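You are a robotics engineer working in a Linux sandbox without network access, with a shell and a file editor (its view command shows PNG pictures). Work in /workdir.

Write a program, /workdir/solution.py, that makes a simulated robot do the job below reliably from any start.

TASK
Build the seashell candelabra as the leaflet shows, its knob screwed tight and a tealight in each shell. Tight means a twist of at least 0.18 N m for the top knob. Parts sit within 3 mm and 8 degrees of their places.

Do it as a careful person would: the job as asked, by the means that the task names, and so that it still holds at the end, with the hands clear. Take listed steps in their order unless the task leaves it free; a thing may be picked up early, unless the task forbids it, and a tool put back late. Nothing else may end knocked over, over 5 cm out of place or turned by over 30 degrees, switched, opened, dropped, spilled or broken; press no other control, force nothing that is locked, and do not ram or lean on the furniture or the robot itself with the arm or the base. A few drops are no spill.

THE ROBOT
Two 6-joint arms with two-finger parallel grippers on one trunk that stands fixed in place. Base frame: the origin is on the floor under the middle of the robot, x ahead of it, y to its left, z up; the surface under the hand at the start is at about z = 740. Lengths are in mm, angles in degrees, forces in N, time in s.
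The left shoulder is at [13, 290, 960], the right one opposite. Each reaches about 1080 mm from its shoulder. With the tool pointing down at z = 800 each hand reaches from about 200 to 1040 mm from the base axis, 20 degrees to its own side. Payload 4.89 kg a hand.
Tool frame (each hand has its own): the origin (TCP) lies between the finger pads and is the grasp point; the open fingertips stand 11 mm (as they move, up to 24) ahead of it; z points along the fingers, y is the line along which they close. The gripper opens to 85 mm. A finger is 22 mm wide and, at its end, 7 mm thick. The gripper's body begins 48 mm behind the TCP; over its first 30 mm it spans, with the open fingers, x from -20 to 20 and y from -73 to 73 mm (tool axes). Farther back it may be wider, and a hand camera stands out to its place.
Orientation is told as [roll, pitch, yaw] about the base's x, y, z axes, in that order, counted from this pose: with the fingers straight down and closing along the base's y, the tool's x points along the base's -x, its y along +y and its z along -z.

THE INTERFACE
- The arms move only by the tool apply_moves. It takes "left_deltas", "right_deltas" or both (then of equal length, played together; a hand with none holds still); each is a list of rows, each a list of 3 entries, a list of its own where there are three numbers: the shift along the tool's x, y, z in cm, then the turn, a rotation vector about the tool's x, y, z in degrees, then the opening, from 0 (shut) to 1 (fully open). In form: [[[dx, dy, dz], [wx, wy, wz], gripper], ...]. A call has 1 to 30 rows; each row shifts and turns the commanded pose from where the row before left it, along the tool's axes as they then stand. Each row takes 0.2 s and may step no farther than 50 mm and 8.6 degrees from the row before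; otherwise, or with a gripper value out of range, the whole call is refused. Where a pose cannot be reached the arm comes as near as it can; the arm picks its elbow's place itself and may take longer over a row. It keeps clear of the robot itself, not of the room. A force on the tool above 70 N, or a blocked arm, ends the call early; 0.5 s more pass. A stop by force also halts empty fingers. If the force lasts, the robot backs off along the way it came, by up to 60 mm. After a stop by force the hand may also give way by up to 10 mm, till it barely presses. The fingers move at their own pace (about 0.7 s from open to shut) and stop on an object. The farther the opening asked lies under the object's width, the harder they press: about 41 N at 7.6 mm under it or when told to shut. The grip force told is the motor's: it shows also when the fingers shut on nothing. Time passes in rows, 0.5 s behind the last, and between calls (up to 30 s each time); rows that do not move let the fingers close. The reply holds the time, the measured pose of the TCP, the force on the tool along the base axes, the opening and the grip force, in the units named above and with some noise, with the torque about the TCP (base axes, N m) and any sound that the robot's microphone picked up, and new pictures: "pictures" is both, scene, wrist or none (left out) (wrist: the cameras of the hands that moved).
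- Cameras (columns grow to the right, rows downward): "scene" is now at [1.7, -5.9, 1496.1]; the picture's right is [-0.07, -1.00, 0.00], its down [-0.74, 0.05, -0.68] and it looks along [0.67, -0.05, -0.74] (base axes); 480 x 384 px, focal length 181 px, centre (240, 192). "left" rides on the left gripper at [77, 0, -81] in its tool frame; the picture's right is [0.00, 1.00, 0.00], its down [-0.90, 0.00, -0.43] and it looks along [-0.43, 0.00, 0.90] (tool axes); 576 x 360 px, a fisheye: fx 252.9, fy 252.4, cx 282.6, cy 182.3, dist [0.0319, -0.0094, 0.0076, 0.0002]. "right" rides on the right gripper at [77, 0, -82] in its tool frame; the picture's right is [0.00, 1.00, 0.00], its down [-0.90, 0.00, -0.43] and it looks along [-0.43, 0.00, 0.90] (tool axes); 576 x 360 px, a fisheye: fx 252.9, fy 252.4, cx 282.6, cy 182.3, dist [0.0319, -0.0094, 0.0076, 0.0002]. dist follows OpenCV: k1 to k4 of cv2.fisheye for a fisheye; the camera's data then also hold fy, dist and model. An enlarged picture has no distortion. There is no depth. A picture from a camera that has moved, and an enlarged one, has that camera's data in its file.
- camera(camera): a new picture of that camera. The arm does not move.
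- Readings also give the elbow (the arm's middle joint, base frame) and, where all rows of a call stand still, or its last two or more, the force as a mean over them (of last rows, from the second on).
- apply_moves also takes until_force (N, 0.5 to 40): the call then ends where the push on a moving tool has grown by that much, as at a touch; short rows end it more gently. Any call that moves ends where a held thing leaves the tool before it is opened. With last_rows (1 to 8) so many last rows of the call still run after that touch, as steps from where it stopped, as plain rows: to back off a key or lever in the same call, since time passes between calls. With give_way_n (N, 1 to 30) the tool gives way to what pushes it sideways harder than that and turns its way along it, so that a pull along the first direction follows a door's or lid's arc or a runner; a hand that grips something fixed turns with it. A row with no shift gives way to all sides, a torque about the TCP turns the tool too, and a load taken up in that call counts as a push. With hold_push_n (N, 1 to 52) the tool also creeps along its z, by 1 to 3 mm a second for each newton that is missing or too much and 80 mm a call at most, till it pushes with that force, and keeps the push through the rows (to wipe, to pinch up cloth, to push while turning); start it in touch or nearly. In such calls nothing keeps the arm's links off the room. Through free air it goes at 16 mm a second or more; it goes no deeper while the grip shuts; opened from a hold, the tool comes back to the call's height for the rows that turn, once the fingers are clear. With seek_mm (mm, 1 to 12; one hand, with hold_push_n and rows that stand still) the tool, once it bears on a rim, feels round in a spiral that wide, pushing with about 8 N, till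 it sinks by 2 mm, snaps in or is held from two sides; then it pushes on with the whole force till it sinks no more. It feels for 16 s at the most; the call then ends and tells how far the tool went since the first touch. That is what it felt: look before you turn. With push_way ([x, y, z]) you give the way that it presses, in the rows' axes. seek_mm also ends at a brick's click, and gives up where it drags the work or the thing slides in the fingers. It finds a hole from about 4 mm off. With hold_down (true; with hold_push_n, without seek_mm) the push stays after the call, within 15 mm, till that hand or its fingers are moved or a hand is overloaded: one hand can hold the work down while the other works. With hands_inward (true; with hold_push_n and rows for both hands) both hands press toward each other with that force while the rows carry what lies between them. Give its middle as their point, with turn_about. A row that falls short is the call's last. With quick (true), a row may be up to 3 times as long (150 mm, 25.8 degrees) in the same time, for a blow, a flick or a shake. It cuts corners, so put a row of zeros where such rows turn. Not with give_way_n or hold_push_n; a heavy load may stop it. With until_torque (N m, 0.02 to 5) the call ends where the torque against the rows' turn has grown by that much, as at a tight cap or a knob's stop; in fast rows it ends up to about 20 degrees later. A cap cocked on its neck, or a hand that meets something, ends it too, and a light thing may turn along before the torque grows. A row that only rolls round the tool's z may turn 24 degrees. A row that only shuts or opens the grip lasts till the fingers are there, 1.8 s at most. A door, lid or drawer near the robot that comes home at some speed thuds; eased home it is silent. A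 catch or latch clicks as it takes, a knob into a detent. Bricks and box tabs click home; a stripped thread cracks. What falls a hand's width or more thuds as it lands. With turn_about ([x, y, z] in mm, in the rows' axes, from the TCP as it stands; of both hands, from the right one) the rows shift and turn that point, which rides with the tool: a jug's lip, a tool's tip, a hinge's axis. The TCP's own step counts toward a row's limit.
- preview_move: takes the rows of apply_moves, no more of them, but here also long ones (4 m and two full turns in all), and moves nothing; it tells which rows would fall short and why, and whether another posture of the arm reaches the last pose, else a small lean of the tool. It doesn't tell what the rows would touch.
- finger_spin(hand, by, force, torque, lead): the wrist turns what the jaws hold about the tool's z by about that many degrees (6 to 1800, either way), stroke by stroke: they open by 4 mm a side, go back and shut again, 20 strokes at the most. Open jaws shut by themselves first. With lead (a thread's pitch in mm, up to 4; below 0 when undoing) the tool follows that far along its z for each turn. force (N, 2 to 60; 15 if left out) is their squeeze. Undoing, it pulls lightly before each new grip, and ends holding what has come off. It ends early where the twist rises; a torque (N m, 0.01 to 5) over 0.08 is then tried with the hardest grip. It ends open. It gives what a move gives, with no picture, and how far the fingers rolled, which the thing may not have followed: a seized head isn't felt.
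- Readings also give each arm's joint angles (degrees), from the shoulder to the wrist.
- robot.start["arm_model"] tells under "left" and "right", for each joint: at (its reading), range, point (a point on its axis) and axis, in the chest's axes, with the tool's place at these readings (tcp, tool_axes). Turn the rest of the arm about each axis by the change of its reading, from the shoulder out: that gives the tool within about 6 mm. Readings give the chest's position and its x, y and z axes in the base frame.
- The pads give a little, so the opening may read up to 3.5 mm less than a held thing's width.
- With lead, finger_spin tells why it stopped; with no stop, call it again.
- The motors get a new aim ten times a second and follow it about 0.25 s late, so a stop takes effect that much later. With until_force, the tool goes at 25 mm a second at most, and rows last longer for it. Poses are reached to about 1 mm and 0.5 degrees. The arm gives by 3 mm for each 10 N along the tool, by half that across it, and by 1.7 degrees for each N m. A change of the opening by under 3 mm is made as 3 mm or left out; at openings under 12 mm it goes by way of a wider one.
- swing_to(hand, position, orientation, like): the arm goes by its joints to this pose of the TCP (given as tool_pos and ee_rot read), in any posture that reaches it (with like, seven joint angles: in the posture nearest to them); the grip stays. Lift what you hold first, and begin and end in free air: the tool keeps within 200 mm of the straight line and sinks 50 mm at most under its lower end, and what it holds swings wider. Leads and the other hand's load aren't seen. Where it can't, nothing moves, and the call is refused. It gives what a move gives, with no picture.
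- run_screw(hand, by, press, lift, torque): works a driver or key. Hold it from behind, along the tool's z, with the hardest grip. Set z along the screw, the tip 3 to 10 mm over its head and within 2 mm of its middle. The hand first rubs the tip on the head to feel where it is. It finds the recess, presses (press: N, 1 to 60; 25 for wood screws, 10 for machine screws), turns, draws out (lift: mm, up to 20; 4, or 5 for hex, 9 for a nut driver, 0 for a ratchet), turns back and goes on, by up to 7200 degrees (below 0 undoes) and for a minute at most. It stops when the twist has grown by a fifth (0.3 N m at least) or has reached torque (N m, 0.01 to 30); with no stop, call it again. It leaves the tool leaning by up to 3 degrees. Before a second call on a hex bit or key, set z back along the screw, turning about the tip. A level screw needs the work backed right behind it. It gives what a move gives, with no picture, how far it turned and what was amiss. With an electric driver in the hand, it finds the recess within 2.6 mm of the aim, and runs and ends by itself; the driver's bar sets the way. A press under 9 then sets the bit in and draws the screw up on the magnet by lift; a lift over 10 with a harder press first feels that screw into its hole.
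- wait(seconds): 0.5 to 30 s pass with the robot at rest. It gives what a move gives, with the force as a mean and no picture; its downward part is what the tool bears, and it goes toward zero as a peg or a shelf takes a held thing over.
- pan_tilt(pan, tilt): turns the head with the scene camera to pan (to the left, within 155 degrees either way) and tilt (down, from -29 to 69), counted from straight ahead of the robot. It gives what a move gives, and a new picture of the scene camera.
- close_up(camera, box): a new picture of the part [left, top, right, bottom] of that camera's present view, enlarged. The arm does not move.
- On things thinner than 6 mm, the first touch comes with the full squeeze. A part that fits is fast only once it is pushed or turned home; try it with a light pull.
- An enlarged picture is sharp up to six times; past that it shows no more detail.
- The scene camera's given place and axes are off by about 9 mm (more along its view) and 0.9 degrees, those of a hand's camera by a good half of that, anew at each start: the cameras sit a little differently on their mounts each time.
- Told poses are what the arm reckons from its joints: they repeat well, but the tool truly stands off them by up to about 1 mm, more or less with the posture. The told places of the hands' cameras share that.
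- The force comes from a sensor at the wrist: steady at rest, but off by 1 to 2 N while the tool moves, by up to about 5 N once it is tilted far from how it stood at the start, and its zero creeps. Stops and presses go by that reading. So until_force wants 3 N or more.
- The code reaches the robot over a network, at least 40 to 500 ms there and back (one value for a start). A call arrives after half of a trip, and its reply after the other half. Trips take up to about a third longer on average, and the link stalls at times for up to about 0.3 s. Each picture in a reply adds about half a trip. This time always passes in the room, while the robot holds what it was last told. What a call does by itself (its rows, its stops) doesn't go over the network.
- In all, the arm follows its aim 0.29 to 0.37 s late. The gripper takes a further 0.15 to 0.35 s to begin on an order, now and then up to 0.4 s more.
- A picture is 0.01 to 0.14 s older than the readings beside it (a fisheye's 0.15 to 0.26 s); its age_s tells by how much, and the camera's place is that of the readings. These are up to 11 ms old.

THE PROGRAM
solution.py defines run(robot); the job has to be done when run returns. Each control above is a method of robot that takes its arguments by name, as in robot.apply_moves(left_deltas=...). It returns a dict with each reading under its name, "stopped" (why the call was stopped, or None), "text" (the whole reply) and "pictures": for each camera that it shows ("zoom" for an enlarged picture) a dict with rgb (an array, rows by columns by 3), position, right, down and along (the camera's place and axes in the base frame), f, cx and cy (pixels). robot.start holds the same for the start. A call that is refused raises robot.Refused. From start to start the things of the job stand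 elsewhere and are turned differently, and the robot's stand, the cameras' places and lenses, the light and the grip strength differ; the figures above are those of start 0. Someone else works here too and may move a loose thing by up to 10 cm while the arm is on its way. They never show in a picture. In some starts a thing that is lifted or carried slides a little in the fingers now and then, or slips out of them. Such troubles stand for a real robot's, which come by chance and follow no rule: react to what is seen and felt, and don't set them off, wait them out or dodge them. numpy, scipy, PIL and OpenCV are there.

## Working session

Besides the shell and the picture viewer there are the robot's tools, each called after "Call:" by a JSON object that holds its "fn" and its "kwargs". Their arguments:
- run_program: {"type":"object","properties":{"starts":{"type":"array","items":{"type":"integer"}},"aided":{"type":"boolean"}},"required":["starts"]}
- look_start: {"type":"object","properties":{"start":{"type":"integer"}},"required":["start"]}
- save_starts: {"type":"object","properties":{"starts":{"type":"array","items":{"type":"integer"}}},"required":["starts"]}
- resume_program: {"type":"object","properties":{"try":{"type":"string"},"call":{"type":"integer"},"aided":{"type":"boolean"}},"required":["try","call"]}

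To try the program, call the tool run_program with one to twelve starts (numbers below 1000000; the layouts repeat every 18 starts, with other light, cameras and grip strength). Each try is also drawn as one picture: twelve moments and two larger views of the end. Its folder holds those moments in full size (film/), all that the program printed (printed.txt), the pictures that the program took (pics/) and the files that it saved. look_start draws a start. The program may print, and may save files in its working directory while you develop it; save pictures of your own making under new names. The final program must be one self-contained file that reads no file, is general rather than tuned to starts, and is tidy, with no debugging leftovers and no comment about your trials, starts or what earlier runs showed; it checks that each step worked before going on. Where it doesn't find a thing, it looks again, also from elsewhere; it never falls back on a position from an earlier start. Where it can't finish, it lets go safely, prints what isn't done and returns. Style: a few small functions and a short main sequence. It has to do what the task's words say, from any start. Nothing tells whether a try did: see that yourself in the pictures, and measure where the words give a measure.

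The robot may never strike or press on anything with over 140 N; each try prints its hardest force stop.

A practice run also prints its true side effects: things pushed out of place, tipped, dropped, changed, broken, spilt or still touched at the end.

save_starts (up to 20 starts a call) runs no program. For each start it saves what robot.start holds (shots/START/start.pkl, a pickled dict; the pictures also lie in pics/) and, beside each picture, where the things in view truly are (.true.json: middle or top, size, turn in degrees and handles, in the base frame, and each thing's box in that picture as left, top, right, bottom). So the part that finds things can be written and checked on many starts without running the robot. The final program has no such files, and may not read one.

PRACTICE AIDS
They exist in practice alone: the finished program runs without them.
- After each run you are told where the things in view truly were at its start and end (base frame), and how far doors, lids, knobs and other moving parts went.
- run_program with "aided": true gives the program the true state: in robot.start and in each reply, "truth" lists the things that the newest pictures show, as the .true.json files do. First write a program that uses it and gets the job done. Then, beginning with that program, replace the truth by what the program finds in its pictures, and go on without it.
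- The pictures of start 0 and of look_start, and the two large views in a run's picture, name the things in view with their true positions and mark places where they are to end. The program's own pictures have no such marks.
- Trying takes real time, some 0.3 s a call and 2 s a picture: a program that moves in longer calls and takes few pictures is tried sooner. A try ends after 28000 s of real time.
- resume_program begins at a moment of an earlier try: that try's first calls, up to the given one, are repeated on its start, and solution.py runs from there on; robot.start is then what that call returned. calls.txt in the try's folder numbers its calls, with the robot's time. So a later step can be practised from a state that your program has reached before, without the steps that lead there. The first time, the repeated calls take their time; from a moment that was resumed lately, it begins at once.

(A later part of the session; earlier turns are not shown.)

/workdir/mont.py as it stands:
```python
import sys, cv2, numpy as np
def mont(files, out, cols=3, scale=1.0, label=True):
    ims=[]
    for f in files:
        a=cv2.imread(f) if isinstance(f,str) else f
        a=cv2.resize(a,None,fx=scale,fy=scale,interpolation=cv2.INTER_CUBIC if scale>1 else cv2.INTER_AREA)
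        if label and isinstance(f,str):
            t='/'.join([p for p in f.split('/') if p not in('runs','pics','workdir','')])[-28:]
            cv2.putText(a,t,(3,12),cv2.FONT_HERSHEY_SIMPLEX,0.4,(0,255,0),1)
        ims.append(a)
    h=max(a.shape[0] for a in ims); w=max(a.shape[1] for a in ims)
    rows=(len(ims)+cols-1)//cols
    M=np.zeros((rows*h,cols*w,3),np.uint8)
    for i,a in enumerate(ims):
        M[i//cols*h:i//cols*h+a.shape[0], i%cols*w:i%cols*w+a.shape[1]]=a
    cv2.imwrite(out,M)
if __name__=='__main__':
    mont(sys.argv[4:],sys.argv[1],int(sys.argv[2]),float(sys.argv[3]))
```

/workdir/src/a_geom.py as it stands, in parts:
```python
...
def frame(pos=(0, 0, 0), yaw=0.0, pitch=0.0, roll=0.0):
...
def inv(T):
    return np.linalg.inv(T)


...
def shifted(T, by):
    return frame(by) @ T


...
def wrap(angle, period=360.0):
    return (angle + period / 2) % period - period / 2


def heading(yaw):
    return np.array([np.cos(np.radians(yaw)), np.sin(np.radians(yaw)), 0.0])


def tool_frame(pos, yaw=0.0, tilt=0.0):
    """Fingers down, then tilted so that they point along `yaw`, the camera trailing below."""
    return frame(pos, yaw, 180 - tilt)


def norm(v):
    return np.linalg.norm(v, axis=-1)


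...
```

View /workdir/tmp/a.png

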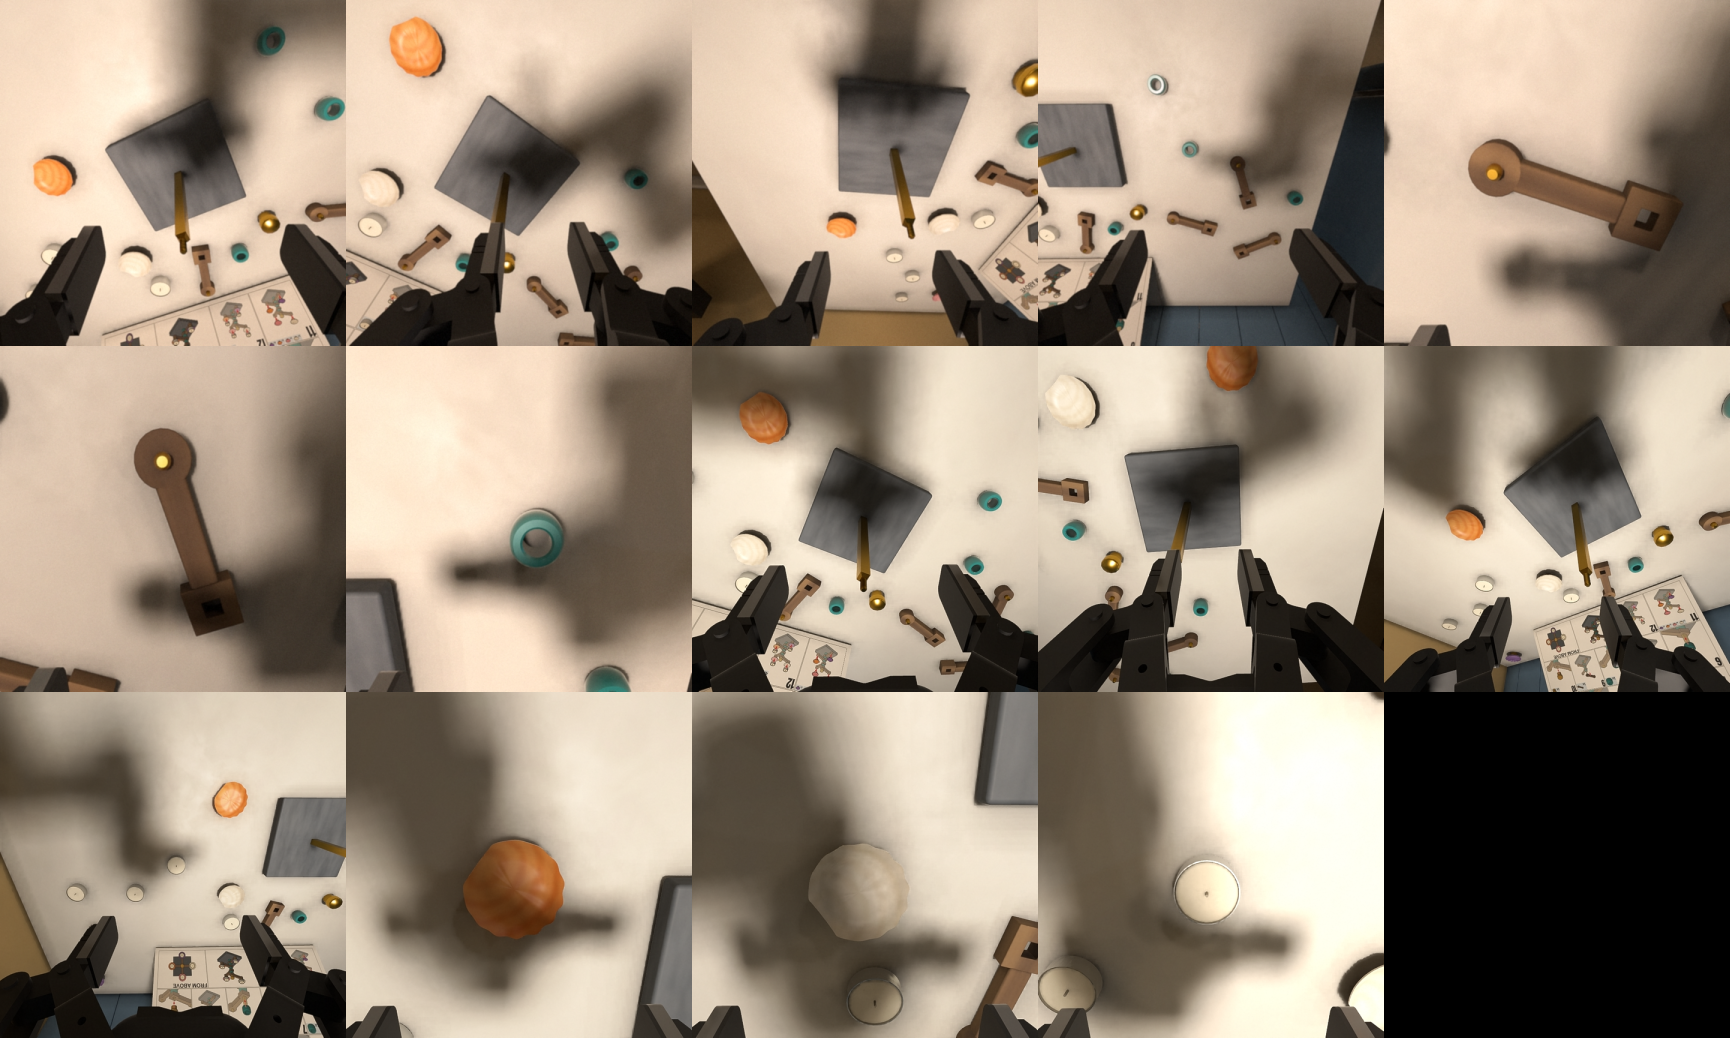

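```bash
cd /workdir; cat > phys.py <<'E'
import pickle
exec(open('/workdir/src/a_geom.py').read())
np.set_printoptions(precision=1,suppress=True,linewidth=200)
R0=np.diag([-1.,1,-1])
def angles(T):
    y,p,r=Rotation.from_matrix(T[:3,:3]@R0).as_euler('ZYX',degrees=True)
    return np.array([y,p,r])
def build(pos,a):
    T=frame(pos,*a); T[:3,:3]=T[:3,:3]@R0; return T
def tip(op): return -33+np.sqrt(57.15**2-(op/2-6.3)**2)
class H:
    def __init__(s,robot,side,log):
        s.robot,s.side,s.g,s.log=robot,side,1.0,log; s.read(robot.start)
    def read(s,r):
        s.r=r; s.T=build(r[s.side+'_tool_pos'],r[s.side+'_ee_rot'][::-1]); s.op=r[s.side+'_opening']
        s.F=np.array(r.get(s.side+'_mean force',r[s.side+'_force'])); s.M=np.array(r[s.side+'_moment'])
        return r
    def rows(s,T,step=45,turn=8):
        a0,a1=angles(s.T),angles(T)
        n=int(max(1,np.ceil(norm(T[:3,3]-s.T[:3,3])/step),np.ceil(norm(a1-a0)/turn)))
        Ts=[build(s.T[:3,3]+(T[:3,3]-s.T[:3,3])*k/n,a0+(a1-a0)*k/n) for k in range(n+1)]
        out=[]
        for A,B in zip(Ts,Ts[1:]):
            D=inv(A)@B
            out.append([(D[:3,3]/10).tolist(),Rotation.from_matrix(D[:3,:3]).as_rotvec(degrees=True).tolist(),s.g])
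        return out
    def go(s,T,step=45,still=0,**kw):
        rows=s.rows(T,step)+[[[0,0,0],[0,0,0],s.g]]*still
        for i in range(0,len(rows),30):
            s.read(s.robot.apply_moves(**{s.side+'_deltas':rows[i:i+30]},**kw))
            if s.r['stopped']: print('  stopped:',s.r['stopped']); break
        return s.r
    def settle(s,T):
        for _ in range(3): s.go(T,still=2)
    def grip(s,w):
        s.g=float(np.clip(w/85,0,1)); s.read(s.robot.apply_moves(**{s.side+'_deltas':[[[0,0,0],[0,0,0],s.g]]*4}))
    def rest(s): s.read(s.robot.wait(seconds=0.6))
    def say(s,tag): print(tag,'pos',s.T[:3,3],'ang',angles(s.T),'F',s.F,'M',np.round(s.M*1000),'op',s.op,s.r[s.side+'_finger_force'])
    def shot(s,name,box=(170,110,396,336)):
        r=s.robot.close_up(camera=s.side,box=list(box)); z=r['pictures']['zoom']
        s.log[name]=(z,(s.T[:3,3].copy(),s.T[:3,:3].copy())); s.log[name+'_op']=s.op; s.log[name+'_truth']=r.get('truth')
        cv2.imwrite(name+'.png',z['rgb'][...,::-1]); pickle.dump(s.log,open('log.pkl','wb'))
        return r
def at(p,yaw,tilt,c):
    T=tool_frame(p,yaw,tilt); T[:3,3]-=T[:3,:3]@np.array(c,float); return T
E
cat > solution.py <<'E'
import sys; sys.path.insert(0,'/workdir')
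from phys import *
B=np.array([656.,6,740])
def down(h,T,dz,tag,stages,f=6):
    for d in stages:
        h.go(shifted(T,[0,0,-d]),step=5,until_force=f); st=h.r['stopped']; h.rest(); h.say(f'{tag} {d}')
        if st: break
def bead(h,P,yaw,yaw2,z,tag,off=(0,0)):
    c=[4.5,0,tip(29)-5.6]
    G=at([*P,750],yaw,40,c)
    h.g=45/85; h.go(shifted(G,[0,0,230])); h.go(shifted(G,[0,0,30])); h.settle(G); h.say(tag+' pre'); h.grip(0); h.say(tag+' grip')
    h.go(shifted(G,[0,0,200]))
    T=at(B+[*off,173+10+5],yaw2,40,c); h.go(shifted(T,[0,0,15])); h.settle(T); h.say(tag+' over'); h.shot(tag+'_over')
    end=178-z
    down(h,T,0,tag,[10,20,25,30,40,80,end-5,end+3]); h.shot(tag+'_down')
    h.grip(40); h.say(tag+' open'); h.go(shifted(h.T,[0,0,0])@frame([0,0,-40])); h.go(shifted(h.T,[0,0,1000-h.T[2,3]]))
def arm(h,C,ayaw,out,z,tag,side,off=(0,0),tilt=20,s=35):
    hole=np.array([*C,740])-42*heading(ayaw)
    c=[6.5*0+3,0,tip(16)-6.3]
    G=at(hole+s*heading(ayaw)+[0,0,9],wrap(ayaw+side),tilt,c)
    h.g=35/85; h.go(shifted(G,[0,0,230])); h.go(shifted(G,[0,0,30])); h.settle(G); h.say(tag+' pre'); h.grip(0); h.say(tag+' grip')
    h.go(shifted(G,[0,0,200]))
    T=at(B+[*off,173+5+9]+s*heading(out),wrap(out+side),tilt,c); h.go(shifted(T,[0,0,15])); h.settle(T); h.say(tag+' over'); h.shot(tag+'_over')
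    end=178-z
    down(h,T,0,tag,[10,20,25,30,40,60,end-5,end+3]); h.shot(tag+'_down')
    h.grip(30); h.say(tag+' open'); h.go(h.T@frame([0,0,-40])); h.go(shifted(h.T,[0,0,1000-h.T[2,3]]))
def run(robot):
    log={}; L=H(robot,'left',log); R=H(robot,'right',log)
    R.go(tool_frame([400,-300,1230]))
    bead(L,(556,167),-10,-30,20,'b1')
    arm(L,(730,321),-161,180,40,'a1',180)
    bead(L,(660,215),-20,-60,55,'b2',(1.5,0))
    arm(L,(827,213),-109,-90,75,'a2',180,(1,1))
E
```

```text
(no output)
```

Call:
{"fn": "run_program", "kwargs": {"starts": [0], "aided": true}}

```text
start 0: the program ran to its end; ended at 167 s after 111 calls; force stops 0; side effects: none; picture: runs/010_start0/film.png
truly, at the start (base frame, mm): candelabra base middle [656.0, 6.0, 826.0], turned 0.0 degrees; spacer bead middle [556.0, 167.0, 750.0], turned -53.0 degrees; driftwood arm middle [857.0, -35.0, 751.0], turned -15.0 degrees; shell dish middle [1047.0, -491.0, 750.0], turned -57.0 degrees; tealight middle [706.0, -254.0, 748.0], turned 144.0 degrees; spacer bead middle [764.0, 431.0, 750.0], turned 131.0 degrees; driftwood arm middle [827.0, 213.0, 751.0], turned -109.0 degrees; shell dish middle [586.0, -157.0, 750.0], turned 52.0 degrees; tealight middle [770.0, -474.0, 748.0], turned -143.0 degrees; spacer bead middle [660.0, 215.0, 750.0], turned -68.0 degrees; driftwood arm middle [730.0, 321.0, 751.0], turned -161.0 degrees; shell dish middle [887.0, -446.0, 750.0], turned 94.0 degrees; spacer bead middle [838.0, 37.0, 750.0], turned 72.0 degrees; driftwood arm middle [893.0, 369.0, 751.0], turned 117.0 degrees; shell dish middle [777.0, -132.0, 750.0], turned 124.0 degrees; tealight middle [772.0, -345.0, 748.0], turned 12.0 degrees
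truly, at the end (base frame, mm): candelabra base middle [656.0, 6.0, 826.0], turned 0.0 degrees; spacer bead middle [655.0, 7.0, 772.0], turned -74.0 degrees; driftwood arm middle [857.0, -35.0, 751.0], turned -15.0 degrees; shell dish middle [1047.0, -491.0, 750.0], turned -57.0 degrees; tealight middle [706.0, -254.0, 748.0], turned 144.0 degrees; spacer bead middle [764.0, 431.0, 750.0], turned 131.0 degrees; driftwood arm middle [656.0, -36.0, 893.0], turned -90.0 degrees; shell dish middle [586.0, -157.0, 750.0], turned 52.0 degrees; tealight middle [770.0, -474.0, 748.0], turned -143.0 degrees; spacer bead middle [655.0, 6.0, 808.0], turned -91.0 degrees; driftwood arm middle [614.0, 7.0, 792.0], turned 180.0 degrees; shell dish middle [887.0, -446.0, 750.0], turned 94.0 degrees; tealight middle [854.0, -123.0, 748.0], turned -102.0 degrees; spacer bead middle [838.0, 37.0, 750.0], turned 72.0 degrees; driftwood arm middle [893.0, 369.0, 751.0], turned 117.0 degrees; shell dish middle [777.0, -132.0, 750.0], turned 124.0 degrees
ang [  0.2 -20.1   0.2] F [ 0.6 -0.9  0.2] M [110. 100.  70.] op 15.8 41.0
a1 133 pos [617.6   6.  811.6] ang [ -0.1 -20.   -0.3] F [ 0.7 -0.5  0.2] M [ 50. 110.  40.] op 15.8 40.9
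  stopped: stopped in row 2 (left hand): the force on the tool changed by as much as was asked; the commanded pose now lies on the row's line, as far along as the tool got
a1 141 pos [617.6   6.1 808.3] ang [ -0.1 -20.   -0.2] F [ 0.5 -0.7  0.5] M [90. 30. 50.] op 15.8 41.3
a1 open pos [617.6   6.1 808.3] ang [ -0.1 -20.   -0.2] F [ 0.3 -0.7  0.2] M [100.  50.  70.] op 29.5 0.1
b2 pre pos [652.3 217.6 767. ] ang [-20.1 -40.    0.2] F [ 0.9 -1.1 -0.4] M [100.  20. 100.] op 44.6 0.0
b2 grip pos [652.2 217.6 767.1] ang [-20.1 -40.    0.2] F [ 0.9 -1.2 -0.3] M [80. 30. 80.] op 28.4 40.8
b2 over pos [652.7  13.2 945.3] ang [-60.1 -39.7   0.1] F [-0.2 -1.3 -1.6] M [   0. -150.   60.] op 28.4 40.9
b2 10 pos [653.7  12.9 934.7] ang [-59.3 -40.1  -0.3] F [-0.1 -0.8 -1.3] M [ -40. -100.   10.] op 28.4 40.8
b2 20 pos [653.8  12.9 924.7] ang [-60.1 -39.7   0.1] F [-0.1 -1.3 -1.1] M [  30. -110.   40.] op 28.4 40.3
  stopped: stopped in row 2 (left hand): the force on the tool changed by as much as was asked; the commanded pose now lies on the row's line, as far along as the tool got
b2 25 pos [652.8  13.2 921.3] ang [-60.2 -40.4   0.2] F [-0.6 -0.8 -0.5] M [  30. -120.   60.] op 28.4 40.9
b2 open pos [653.6  13.4 921.3] ang [-60.2 -40.4   0.2] F [-0.7 -0.5 -0.6] M [ -30. -120.   50.] op 40.3 0.0
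a2 pre pos [828.4 216.7 767. ] ang [ 71.  -19.9   0.1] F [0.5 0.2 0.5] M [-50. 110.  40.] op 35.3 0.1
a2 grip pos [828.3 216.6 766.9] ang [ 70.9 -20.4   0.3] F [ 0.8 -0.   0.2] M [-20. 170.  60.] op 15.8 40.7
a2 over pos [657.1 -31.1 944.9] ang [ 90.  -20.    0.1] F [ 0.4 -0.3  0.6] M [ 20. 120.  30.] op 15.8 40.8
a2 10 pos [657.  -31.1 934.7] ang [ 90.  -20.    0.1] F [0.7 0.1 1. ] M [-60. 130.  30.] op 15.8 40.7
a2 20 pos [657.1 -31.2 925.2] ang [ 90.  -20.    0.1] F [0.5 0.5 1.6] M [-120.  110.   20.] op 15.8 41.0
a2 25 pos [656.1 -31.2 919.3] ang [ 90.1 -20.    0.2] F [-2.  -0.2  1.2] M [-50. 200. 130.] op 15.8 40.7
  stopped: stopped in row 1 (left hand): the force on the tool changed by as much as was asked; the commanded pose now lies on the row's line, as far along as the tool got
a2 30 pos [656.  -31.3 916.4] ang [ 90.  -19.9   0.2] F [-3.   0.2 -0.1] M [-130.   70.   80.] op 15.8 40.3
a2 open pos [656.9 -31.5 917.7] ang [ 89.8 -19.8  -0.1] F [-0.5  0.3  0.6] M [-80.  40. -10.] op 29.5 0.1
```

```bash
cd /workdir; cut -c1-140 runs/010_start0/printed.txt | head -40; cd runs/010_start0; python3 ../../mont.py ../../tmp/a.png 4 0.7 b1_over.png b1_down.png a1_over.png a1_down.png b2_over.png b2_down.png a2_over.png a2_down.png
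```

```text
b1 pre pos [548.5 168.  766.5] ang [-10.2 -39.6   0.2] F [ 0.6 -0.7 -0.2] M [60. 20. 90.] op 45.4 0.1
b1 grip pos [548.5 168.  766.5] ang [-10.2 -39.6   0.2] F [ 0.3 -1.  -0.1] M [ 50. -10.  90.] op 28.4 41.1
b1 over pos [648.8  10.1 945. ] ang [-29.7 -40.   -0. ] F [ 0.6 -1.3 -0.9] M [110. -40. 140.] op 28.4 41.2
b1 10 pos [649.4  10.  934. ] ang [-30.2 -40.    0. ] F [ 0.7 -0.6 -1. ] M [  0. -30.  40.] op 28.4 40.9
b1 20 pos [648.3   9.9 924.7] ang [-30.2 -40.    0. ] F [ 0.3 -1.5 -0.4] M [110. -10. 110.] op 28.4 40.9
b1 25 pos [649.1   9.9 919.8] ang [-30.2 -40.    0. ] F [ 0.4 -1.2 -0.5] M [ 80. -20.  90.] op 28.4 40.6
b1 30 pos [649.4   9.8 914.7] ang [-29.7 -40.   -0. ] F [ 0.5 -1.4 -0.2] M [140.  10. 130.] op 28.4 40.9
b1 40 pos [649.3   9.8 904.6] ang [-29.7 -40.   -0. ] F [ 0.7 -1.  -0.8] M [ 50. -10.  80.] op 28.4 40.9
b1 80 pos [649.1  10.1 865.2] ang [-30.2 -40.    0. ] F [ 0.2 -1.3 -0.7] M [100. -40. 120.] op 28.4 41.0
b1 153 pos [649.   10.  789.8] ang [-30.2 -40.    0. ] F [ 0.4 -1.5 -0.6] M [120. -40. 120.] op 28.4 40.6
  stopped: stopped in row 2 (left hand): the force on the tool changed by as much as was asked; the commanded pose now lies on the row's lin
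b1 161 pos [649.2   9.9 788.5] ang [-30.2 -40.    0. ] F [ 0.4 -1.  -0.3] M [ 70. -50.  90.] op 28.4 40.3
b1 open pos [649.   11.  788.6] ang [-30.2 -40.    0. ] F [ 0.3 -1.1 -0.7] M [ 60. -80.  90.] op 40.3 0.0
a1 pre pos [733.6 322.2 766.6] ang [ 19.1 -20.    0. ] F [ 0.4 -0.8  0.4] M [80. 70. 50.] op 35.3 0.0
a1 grip pos [733.5 322.3 766.8] ang [ 18.6 -20.    0. ] F [ 0.2 -0.6  0.6] M [80. 80. 60.] op 15.8 40.9
a1 over pos [617.7   5.9 945.5] ang [ -0.3 -20.    0.2] F [ 0.7 -0.7 -0.8] M [80. 70. 50.] op 15.8 41.4
a1 10 pos [617.9   5.8 934.1] ang [  0.2 -20.    0.2] F [ 0.7 -0.8  0.4] M [ 90. 120.  70.] op 15.8 40.6
a1 20 pos [617.9   5.7 924.9] ang [  0.4 -20.   -0.3] F [ 0.7 -1.4  0.3] M [180. 130.  80.] op 15.8 41.2
a1 25 pos [617.6   6.9 919.3] ang [ -0.4 -20.    0.2] F [ 0.9 -1.4 -0.2] M [130. 110.  60.] op 15.8 40.6
a1 30 pos [617.6   6.  915.2] ang [  0.3 -20.   -0.4] F [ 0.8 -0.7  0.3] M [150. 100.  80.] op 15.8 41.1
a1 40 pos [617.7   5.8 904.5] ang [ -0.3 -20.    0.2] F [ 0.8 -0.5  0.2] M [120. 160.  60.] op 15.8 40.6
a1 60 pos [617.5   6.2 884.7] ang [  0.2 -20.1   0.2] F [ 0.6 -0.9  0.2] M [110. 100.  70.] op 15.8 41.0
a1 133 pos [617.6   6.  811.6] ang [ -0.1 -20.   -0.3] F [ 0.7 -0.5  0.2] M [ 50. 110.  40.] op 15.8 40.9
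  stopped: stopped in row 2 (left hand): the force on the tool changed by as much as was asked; the commanded pose now lies on the row's lin
a1 141 pos [617.6   6.1 808.3] ang [ -0.1 -20.   -0.2] F [ 0.5 -0.7  0.5] M [90. 30. 50.] op 15.8 41.3
a1 open pos [617.6   6.1 808.3] ang [ -0.1 -20.   -0.2] F [ 0.3 -0.7  0.2] M [100.  50.  70.] op 29.5 0.1
b2 pre pos [652.3 217.6 767. ] ang [-20.1 -40.    0.2] F [ 0.9 -1.1 -0.4] M [100.  20. 100.] op 44.6 0.0
b2 grip pos [652.2 217.6 767.1] ang [-20.1 -40.    0.2] F [ 0.9 -1.2 -0.3] M [80. 30. 80.] op 28.4 40.8
b2 over pos [652.7  13.2 945.3] ang [-60.1 -39.7   0.1] F [-0.2 -1.3 -1.6] M [   0. -150.   60.] op 28.4 40.9
b2 10 pos [653.7  12.9 934.7] ang [-59.3 -40.1  -0.3] F [-0.1 -0.8 -1.3] M [ -40. -100.   10.] op 28.4 40.8
b2 20 pos [653.8  12.9 924.7] ang [-60.1 -39.7   0.1] F [-0.1 -1.3 -1.1] M [  30. -110.   40.] op 28.4 40.3
  stopped: stopped in row 2 (left hand): the force on the tool changed by as much as was asked; the commanded pose now lies on the row's lin
b2 25 pos [652.8  13.2 921.3] ang [-60.2 -40.4   0.2] F [-0.6 -0.8 -0.5] M [  30. -120.   60.] op 28.4 40.9
b2 open pos [653.6  13.4 921.3] ang [-60.2 -40.4   0.2] F [-0.7 -0.5 -0.6] M [ -30. -120.   50.] op 40.3 0.0
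a2 pre pos [828.4 216.7 767. ] ang [ 71.  -19.9   0.1] F [0.5 0.2 0.5] M [-50. 110.  40.] op 35.3 0.1
a2 grip pos [828.3 216.6 766.9] ang [ 70.9 -20.4   0.3] F [ 0.8 -0.   0.2] M [-20. 170.  60.] op 15.8 40.7
a2 over pos [657.1 -31.1 944.9] ang [ 90.  -20.    0.1] F [ 0.4 -0.3  0.6] M [ 20. 120.  30.] op 15.8 40.8
a2 10 pos [657.  -31.1 934.7] ang [ 90.  -20.    0.1] F [0.7 0.1 1. ] M [-60. 130.  30.] op 15.8 40.7
a2 20 pos [657.1 -31.2 925.2] ang [ 90.  -20.    0.1] F [0.5 0.5 1.6] M [-120.  110.   20.] op 15.8 41.0
a2 25 pos [656.1 -31.2 919.3] ang [ 90.1 -20.    0.2] F [-2.  -0.2  1.2] M [-50. 200. 130.] op 15.8 40.7
```

View /workdir/tmp/a.png

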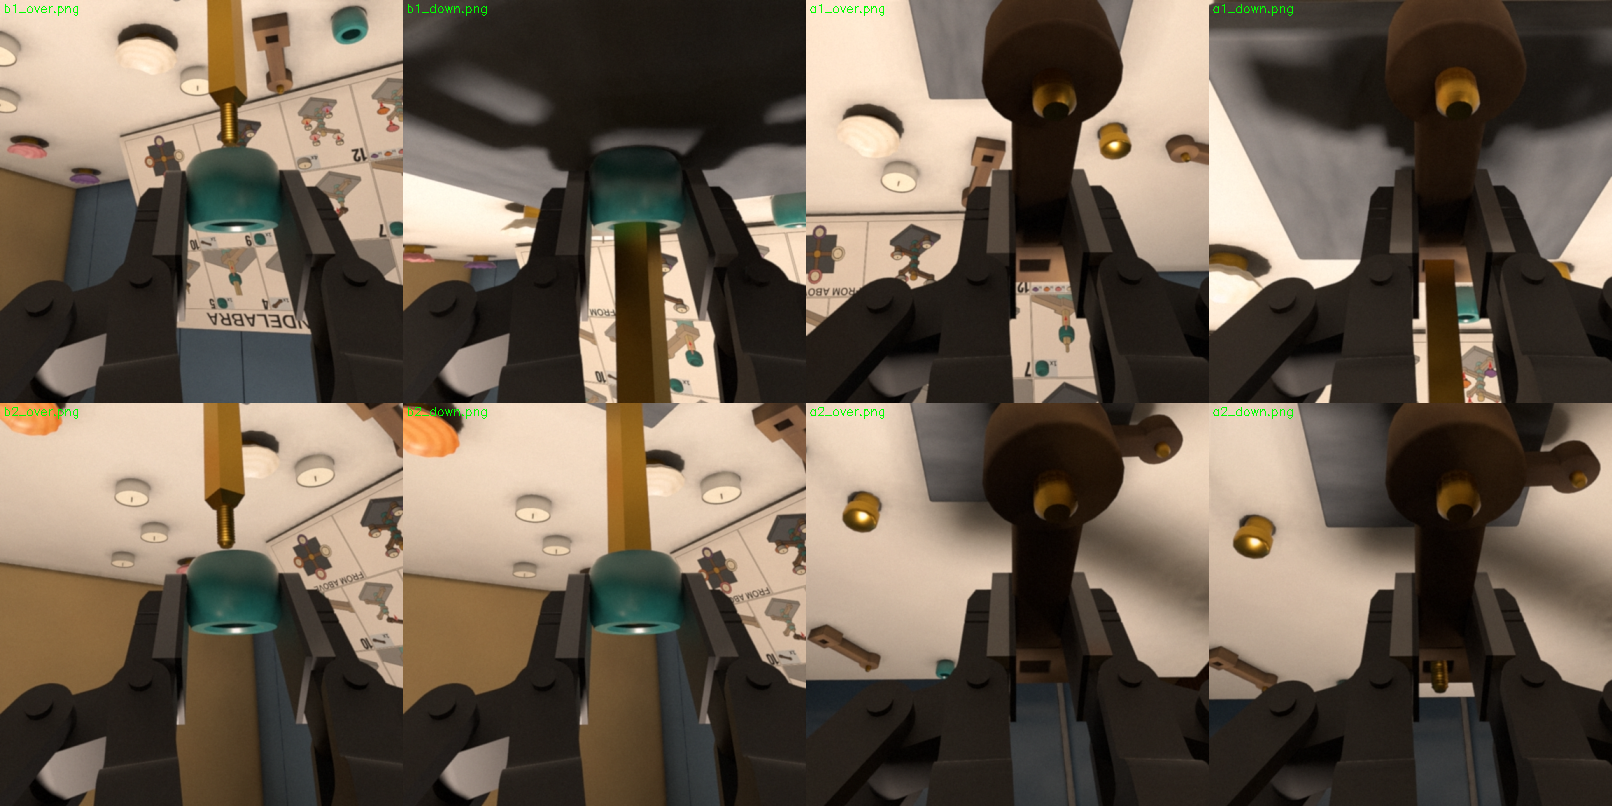

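```bash
cd /workdir
cat > solution.py <<'E'
import sys; sys.path.insert(0,'/workdir')
from phys import *
B=np.array([656.,6,740])
def feel(h,T,tag,depths):
    h.go(T,still=3); F0=h.F.copy(); T=T.copy()
    for d in depths:
        h.go(shifted(T,[0,0,-d]),still=3); F=h.F-F0
        print(tag,d,h.T[:3,3],F)
        if norm(F[:2])>1.2:
            T=shifted(T,np.r_[F[:2]/norm(F[:2])*min(0.3+0.15*norm(F[:2]),1),0])
        if F[2]>12: break
    return T
def seat(h,T,d,tag,f=6):
    h.go(shifted(T,[0,0,-d+6]),step=20,until_force=10); h.rest(); h.say(tag+' near')
    h.go(shifted(T,[0,0,-d-4]),step=2,until_force=f); h.rest(); h.say(tag+' seat')
def bead(h,P,yaw,yaw2,z,tag,off=(0,0)):
    c=[4.5,0,tip(29)-5.6]
    G=at([*P,750],yaw,40,c)
    h.g=45/85; h.go(shifted(G,[0,0,230])); h.go(shifted(G,[0,0,30])); h.settle(G); h.grip(0); h.say(tag+' grip')
    h.go(shifted(G,[0,0,200]))
    T=at(B+[*off,173+10+5],yaw2,40,c); h.go(shifted(T,[0,0,15])); h.settle(T)
    T=feel(h,T,tag,[15,19,20.5,22,23.5,25,26.5,28,31,35])
    seat(h,T,178-z,tag)
    h.grip(40); h.go(shifted(h.T,[0,0,0])@frame([0,0,-40])); h.go(shifted(h.T,[0,0,1000-h.T[2,3]]))
def arm(h,C,ayaw,out,z,tag,y1,y2,off=(0,0),tilt=20,s=35):
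    hole=np.array([*C,740])-42*heading(ayaw)
    c=[3*(tilt>0),0,tip(16)-6.3]
    G=at(hole+s*heading(ayaw)+[0,0,9],y1,tilt,c)
    h.g=35/85; h.go(shifted(G,[0,0,230])); h.go(shifted(G,[0,0,30])); h.settle(G); h.grip(0); h.say(tag+' grip')
    h.go(shifted(G,[0,0,200]))
    T=at(B+[*off,173+5+9]+s*heading(out),y2,tilt,c); h.go(shifted(T,[0,0,15])); h.settle(T); h.shot(tag+'_over')
    T=feel(h,T,tag,[15,19,20.5,22,23.5,25,26.5]+([28,31,35] if z<130 else []))
    seat(h,T,178-z,tag)
    h.grip(30); h.go(h.T@frame([0,0,-40])); h.go(shifted(h.T,[0,0,1000-h.T[2,3]]))
def run(robot):
    log={}; L=H(robot,'left',log); R=H(robot,'right',log)
    R.go(tool_frame([400,-300,1230]))
    bead(L,(556,167),-10,-30,22,'b1',(0,2))
    arm(L,(730,321),-161,180,42,'a1',19,0,(0,-1.5))
    bead(L,(660,215),-20,-60,57,'b2',(1.5,0))
    arm(L,(827,213),-109,-90,77,'a2',71,90,(1,1))
    bead(L,(764,431),0,-60,92,'b3')
    arm(L,(893,369),117,0,112,'a3',-63,-179.5)
    L.go(tool_frame([700,100,1000],-90,20))
    bead(L,(838,37),-90,-60,127,'b4')
    arm(L,(857,-35),-15,90,147,'a4',-15,90,tilt=0)
    L.go(tool_frame([750,100,1000],0,0)); L.g=50/85
    L.go(tool_frame([812,99,860],0,0),still=3); L.shot('knob',(200,100,380,280))
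    print(L.r['text'])
E
```

```text
(no output)
```

Call:
{"fn": "run_program", "kwargs": {"starts": [0], "aided": true}}

```text
start 0: the program ran to its end; ended at 403 s after 238 calls; force stops 0; side effects: none; picture: runs/011_start0/film.png
truly, at the start (base frame, mm): candelabra base middle [656.0, 6.0, 826.0], turned 0.0 degrees; spacer bead middle [556.0, 167.0, 750.0], turned -53.0 degrees; driftwood arm middle [857.0, -35.0, 751.0], turned -15.0 degrees; shell dish middle [1047.0, -491.0, 750.0], turned -57.0 degrees; tealight middle [706.0, -254.0, 748.0], turned 144.0 degrees; spacer bead middle [764.0, 431.0, 750.0], turned 131.0 degrees; driftwood arm middle [827.0, 213.0, 751.0], turned -109.0 degrees; shell dish middle [586.0, -157.0, 750.0], turned 52.0 degrees; tealight middle [770.0, -474.0, 748.0], turned -143.0 degrees; spacer bead middle [660.0, 215.0, 750.0], turned -68.0 degrees; driftwood arm middle [730.0, 321.0, 751.0], turned -161.0 degrees; shell dish middle [887.0, -446.0, 750.0], turned 94.0 degrees; spacer bead middle [838.0, 37.0, 750.0], turned 72.0 degrees; driftwood arm middle [893.0, 369.0, 751.0], turned 117.0 degrees; shell dish middle [777.0, -132.0, 750.0], turned 124.0 degrees; tealight middle [772.0, -345.0, 748.0], turned 12.0 degrees
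truly, at the end (base frame, mm): candelabra base middle [656.0, 6.0, 826.0], turned 0.0 degrees; spacer bead middle [655.0, 7.0, 772.0], turned -73.0 degrees; driftwood arm middle [656.0, 49.0, 882.0], turned 90.0 degrees; shell dish middle [1047.0, -491.0, 750.0], turned -57.0 degrees; tealight middle [706.0, -254.0, 748.0], turned 144.0 degrees; spacer bead middle [656.0, 7.0, 827.0], turned 73.0 degrees; driftwood arm middle [796.0, 289.0, 751.0], turned -111.0 degrees; shell dish middle [586.0, -157.0, 750.0], turned 52.0 degrees; tealight middle [770.0, -474.0, 748.0], turned -143.0 degrees; spacer bead middle [656.0, 7.0, 807.0], turned -107.0 degrees; driftwood arm middle [614.0, 7.0, 793.0], turned 180.0 degrees; shell dish middle [887.0, -446.0, 750.0], turned 94.0 degrees; tealight middle [854.0, -123.0, 748.0], turned -102.0 degrees; spacer bead middle [656.0, 6.0, 862.0], turned 105.0 degrees; driftwood arm middle [698.0, 6.0, 847.0], turned 0.0 degrees; shell dish middle [777.0, -132.0, 750.0], turned 124.0 degrees
3 913.5] [ 0.6  0.6 -0.2]
a3 35 [693.3   7.1 909.6] [ 0.  -0.7  0.1]
a3 near pos [694.    6.9 884.5] ang [-179.9  -19.7    0. ] F [-1.   0.2  0.1] M [-80. -20.   0.] op 15.8 41.0
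a3 seat pos [693.9   6.5 875.5] ang [-179.4  -20.1   -0.1] F [-0.5  0.8 -0.1] M [-140.  -70.   20.] op 15.8 41.0
b4 grip pos [838.2  44.9 767.1] ang [-90.2 -39.9   0.1] F [-1.5 -0.2  0.9] M [ -90. -220.   70.] op 28.4 40.9
b4 15 [652.6  12.1 929.8] [ 0.3 -0.8  0.4]
b4 19 [651.6  13.4 925.8] [ 0.5 -0.6  0.7]
b4 20.5 [651.5  13.4 923.6] [ 0.6 -0.5  0.2]
b4 22 [652.6  12.2 922.4] [ 0.1 -0.2  0.4]
b4 23.5 [651.8  13.2 921.8] [ 0.5 -0.1 -0. ]
b4 25 [651.7  13.3 919.7] [ 0.1 -0.3 -0.7]
b4 26.5 [652.5  13.3 917.6] [-0.1 -0.5  0. ]
b4 28 [651.5  13.2 916.6] [ 0.4 -0.7  0.3]
b4 31 [652.2  12.7 913.7] [ 0.5 -0.3  0.5]
b4 35 [652.4  12.7 909.9] [ 0.  -0.7  0.2]
b4 near pos [651.1  13.  899.6] ang [-59.8 -40.2  -0.2] F [-0.2 -0.8 -0.4] M [  30. -100.   40.] op 28.4 41.0
b4 seat pos [652.1  12.9 889.6] ang [-59.8 -40.2  -0.2] F [ 0.4 -0.9 -0.2] M [90. 10.  0.] op 28.4 40.7
a4 grip pos [849.7 -32.9 766.2] ang [-14.6  -0.3  -0. ] F [-0.2 -0.3  0.4] M [ 70. -50. -10.] op 15.8 40.1
a4 15 [655.8  40.9 930.2] [-0.7 -0.2  0.9]
a4 19 [655.7  40.8 925.9] [-0.9 -0.2  1.1]
a4 20.5 [656.6  41.1 924.1] [-0.7  0.1  1.2]
a4 22 [655.5  41.  922.8] [-0.4  0.   0.9]
a4 23.5 [656.3  41.  921. ] [-0.6 -0.   0.5]
a4 25 [656.1  41.  920.1] [-1.2  0.   1.4]
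a4 26.5 [655.8  40.8 918.3] [-1.8  0.1  1.8]
a4 near pos [655.8  41.1 919.4] ang [90.2  0.2  0.1] F [-0.8 -0.6  0.7] M [ 80. -70. -10.] op 15.8 40.8
a4 seat pos [655.4  41.  910.6] ang [89.8 -0.3 -0.1] F [ 0.8 -1.   1.1] M [110. -80.  30.] op 15.8 41.2
time_s: 402.9
left_tool_pos: [812.3, 99.0, 860.5]
left_ee_rot: [-0.1, -0.1, 0.4]
left_force: [0.1, -0.2, 0.6]
left_mean force: [0.48, -0.22, 0.51]
left_moment: [0.01, 0.02, 0.0]
left_opening: 49.7
left_finger_force: 0.2
left_joint angles: [13.6, 51.7, 0.0, 56.4, 108.2, 89.9, 14.1]
left_elbow: [382.2, 335.0, 1223.8]
right_tool_pos: [400.0, -300.1, 1230.1]
right_ee_rot: [0.0, 0.0, 0.0]
right_force: [-0.5, 0.3, 0.6]
right_mean force: [-0.5, 0.45, 0.59]
right_moment: [-0.04, -0.09, 0.01]
right_opening: 85.3
right_finger_force: 0.0
right_joint angles: [-2.4, -19.3, 0.0, 92.8, 73.5, 90.0, -2.4]
right_elbow: [-79.9, -407.2, 1361.1]
left joints allow a turn about the tool's z of: [190.0, -160.0]
chest position: [-0.1, -0.1, 960.1]
chest axes: [[1.0, 0.0, 0.0], [0.0, 1.0, 0.0], [0.0, 0.0, 1.0]]
head pan, tilt: [-3.9, 47.5]
```

```bash
cd /workdir; cut -c1-110 runs/011_start0/printed.txt | head -76; cd runs/011_start0; python3 ../../mont.py ../../tmp/a.png 5 0.6 a1_over.png a2_over.png a3_over.png a4_over.png knob.png
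```

```text
b1 grip pos [547.6 168.3 767.1] ang [ -9.7 -39.7  -0.4] F [ 1.2 -1.2 -0.3] M [ 80.  40. 120.] op 28.4 41.2
b1 15 [649.6  12.3 930.4] [ 0.1  0.4 -0.1]
b1 19 [648.5  11.4 925.1] [0.5 0.2 0.6]
b1 20.5 [648.8  12.1 924.4] [0.7 0.1 0.6]
b1 22 [649.   11.9 922.3] [-0.5 -1.   0.8]
b1 23.5 [649.1  12.1 922.4] [ 0.5 -2.6  1.9]
b1 25 [648.9  11.4 921.1] [-0.7 -2.7  5.5]
b1 26.5 [649.   10.9 915.5] [ 0.4 -1.7  0.9]
b1 28 [649.1  10.6 916.3] [ 0.3 -0.  -0.6]
b1 31 [649.7   9.9 914.1] [ 0.2  0.4 -0.3]
b1 35 [648.9  10.1 908.8] [0.6 0.1 0.1]
b1 near pos [648.8  10.2 795. ] ang [-30.2 -40.1  -0.2] F [ 0.2 -1.2 -0.6] M [ 90. -50. 110.] op 28.4 40.7
  stopped: stopped in row 6 (left hand): the force on the tool changed by as much as was asked; the commanded 
b1 seat pos [648.5  10.4 789.4] ang [-30.1 -39.9   0.4] F [ 1.  -1.4  0.1] M [140.  50. 120.] op 28.4 39.9
a1 grip pos [733.9 321.8 766.7] ang [ 18.5 -20.1  -0. ] F [ 0.5 -0.6  1.4] M [100. 110.  60.] op 15.8 41.4
a1 15 [618.3   4.3 929.6] [-0.3 -0.1  0.6]
a1 19 [617.5   4.8 926.1] [ 0.  -0.3  0.2]
a1 20.5 [617.2   4.6 924.2] [-0.2 -0.5  0.4]
a1 22 [618.5   4.8 923.4] [-0.7  1.2  1.2]
a1 23.5 [617.6   5.3 922.6] [0.6 3.5 4.6]
a1 25 [617.3   5.9 917.6] [-0.3  2.5  1.8]
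a1 26.5 [617.4   6.  918.5] [-0.5  1.1  0.4]
a1 28 [617.5   6.  917. ] [-0.3 -0.2  0.7]
a1 31 [617.3   6.9 914. ] [-0.7 -2.8  1.2]
a1 35 [617.3   6.6 909.6] [ 0.2 -0.9  1.3]
a1 near pos [617.2   6.4 814.5] ang [  0.2 -20.1  -0.1] F [ 0.2 -1.1  0.1] M [150.  30.  80.] op 15.8 40.8
  stopped: stopped in row 5 (left hand): the force on the tool changed by as much as was asked; the commanded 
a1 seat pos [617.3   6.2 808.9] ang [  0.2 -19.9  -0. ] F [ 0.2 -1.3  1. ] M [150. -30.  60.] op 15.8 40.3
b2 grip pos [651.7 218.4 766.6] ang [-19.9 -39.7  -0.2] F [ 0.7 -1.4 -0.4] M [160.   0. 150.] op 28.4 40.8
b2 15 [652.7  13.  929. ] [-0.1 -0.3  0.3]
b2 19 [653.7  12.7 925.6] [-0.4 -0.2  0.4]
b2 20.5 [653.7  12.6 923.5] [-0.2 -0.3  0.7]
b2 22 [653.9  13.8 923.6] [-0.3 -0.4  0.2]
b2 23.5 [652.4  12.9 921.5] [-0.9  0.3  1.7]
b2 25 [652.3  13.1 921.1] [-3.6  1.   4.5]
b2 26.5 [652.6  13.6 920.5] [-7.3  2.1 10.3]
b2 28 [652.1  13.4 912. ] [-5.4  3.   1.4]
b2 31 [651.7  13.6 913.6] [-1.1  0.5 -0.1]
b2 35 [650.9  13.7 909.7] [-0.1 -0.6  0.3]
b2 near pos [651.2  14.5 830. ] ang [-60.4 -39.7   0. ] F [-0.3 -1.3 -1.1] M [  40. -140.   80.] op 28.4 40.5
  stopped: stopped in row 6 (left hand): the force on the tool changed by as much as was asked; the commanded 
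b2 seat pos [651.   14.3 823.3] ang [-60.2 -40.    0.5] F [ 0.1 -1.3 -0.7] M [ 60. -80.  40.] op 28.4 40.8
a2 grip pos [827.9 216.1 766.7] ang [ 71.  -20.3   0. ] F [0.6 0.2 1.9] M [-100.  150.   30.] op 0.0 29.9
a2 15 [656.4 -31.3 929.4] [-0.4  0.5  0.6]
a2 19 [657.2 -31.5 925.7] [-0.1  0.   0.6]
a2 20.5 [657.3 -31.4 923.7] [-0.2  0.3  0.3]
a2 22 [656.3 -31.1 923.9] [ 0.3  0.3 -0. ]
a2 23.5 [657.6 -31.4 920.6] [0.1 0.2 0.7]
a2 25 [656.3 -31.2 919.9] [-0.2  0.1  0.4]
a2 26.5 [657.5 -31.3 917.8] [-0.2  0.2  1. ]
a2 28 [656.4 -31.2 916.7] [-0.3  0.2  0.9]
a2 31 [657.5 -31.3 913.6] [-0.1  0.1  1.2]
a2 35 [656.9 -31.4 910. ] [0.  0.1 0.5]
a2 near pos [656.6 -31.  850. ] ang [ 89.8 -20.2  -0.2] F [0.4 0.2 0.9] M [-100.   90.   20.] op 0.0 29.7
a2 seat pos [657.5 -31.2 839.8] ang [ 90.3 -20.2  -0.2] F [0.2 0.  1.3] M [-90.  80.  30.] op 0.0 30.2
b3 grip pos [755.3 431.8 766.7] ang [ -0.1 -40.    0. ] F [ 1.1 -1.3  0.6] M [120. 160. 170.] op 28.4 40.9
b3 15 [651.6  13.1 929.8] [-0.6 -0.8  0.7]
b3 19 [651.5  13.1 925.9] [-0.3 -0.4  1.3]
b3 20.5 [652.5  13.3 923.8] [-0.2 -0.6  1.1]
b3 22 [651.5  13.3 922.8] [-0.2 -1.   0.7]
b3 23.5 [652.1  12.8 920.9] [-0.3 -0.4  0.7]
b3 25 [652.   13.4 919.9] [-1.  -0.1  1.3]
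b3 26.5 [651.8  13.4 917.8] [-0.7  0.2  1. ]
b3 28 [651.6  12.6 917.2] [-1.2  2.4  1.7]
b3 31 [652.1  13.4 913.3] [-0.5 -0.1  0.9]
b3 35 [652.   13.4 910.2] [-0.2 -0.4  1.1]
b3 near pos [651.7  14.1 864.4] ang [-59.8 -40.2  -0. ] F [-1.  -1.3 -0.9] M [  60. -210.  140.] op 28.4 41.0
b3 seat pos [650.7  13.2 854.9] ang [-60.5 -39.8   0.4] F [-0.4 -1.4 -1.5] M [  10. -180.  100.] op 28.4 40.6
a3 grip pos [894.3 364.9 766.8] ang [-62.8 -20.4  -0.2] F [-0.4 -1.3 -0.5] M [130. -80.  40.] op 15.8 41.0
a3 15 [694.7   6.6 929.6] [ 0.2  0.  -0.4]
a3 19 [693.8   5.6 925.8] [ 0.3 -0.2 -0.1]
a3 20.5 [694.7   6.3 924. ] [ 0.5 -0.1 -0.1]
a3 22 [693.6   5.6 923.1] [ 0.1 -0.1 -0.2]
a3 23.5 [694.3   6.5 921.9] [-1.6 -0.2  2. ]
a3 25 [693.7   5.9 919.7] [-1.9  1.1  0.2]
a3 26.5 [694.1   6.7 917.5] [ 0.4  1.3 -0.1]
```

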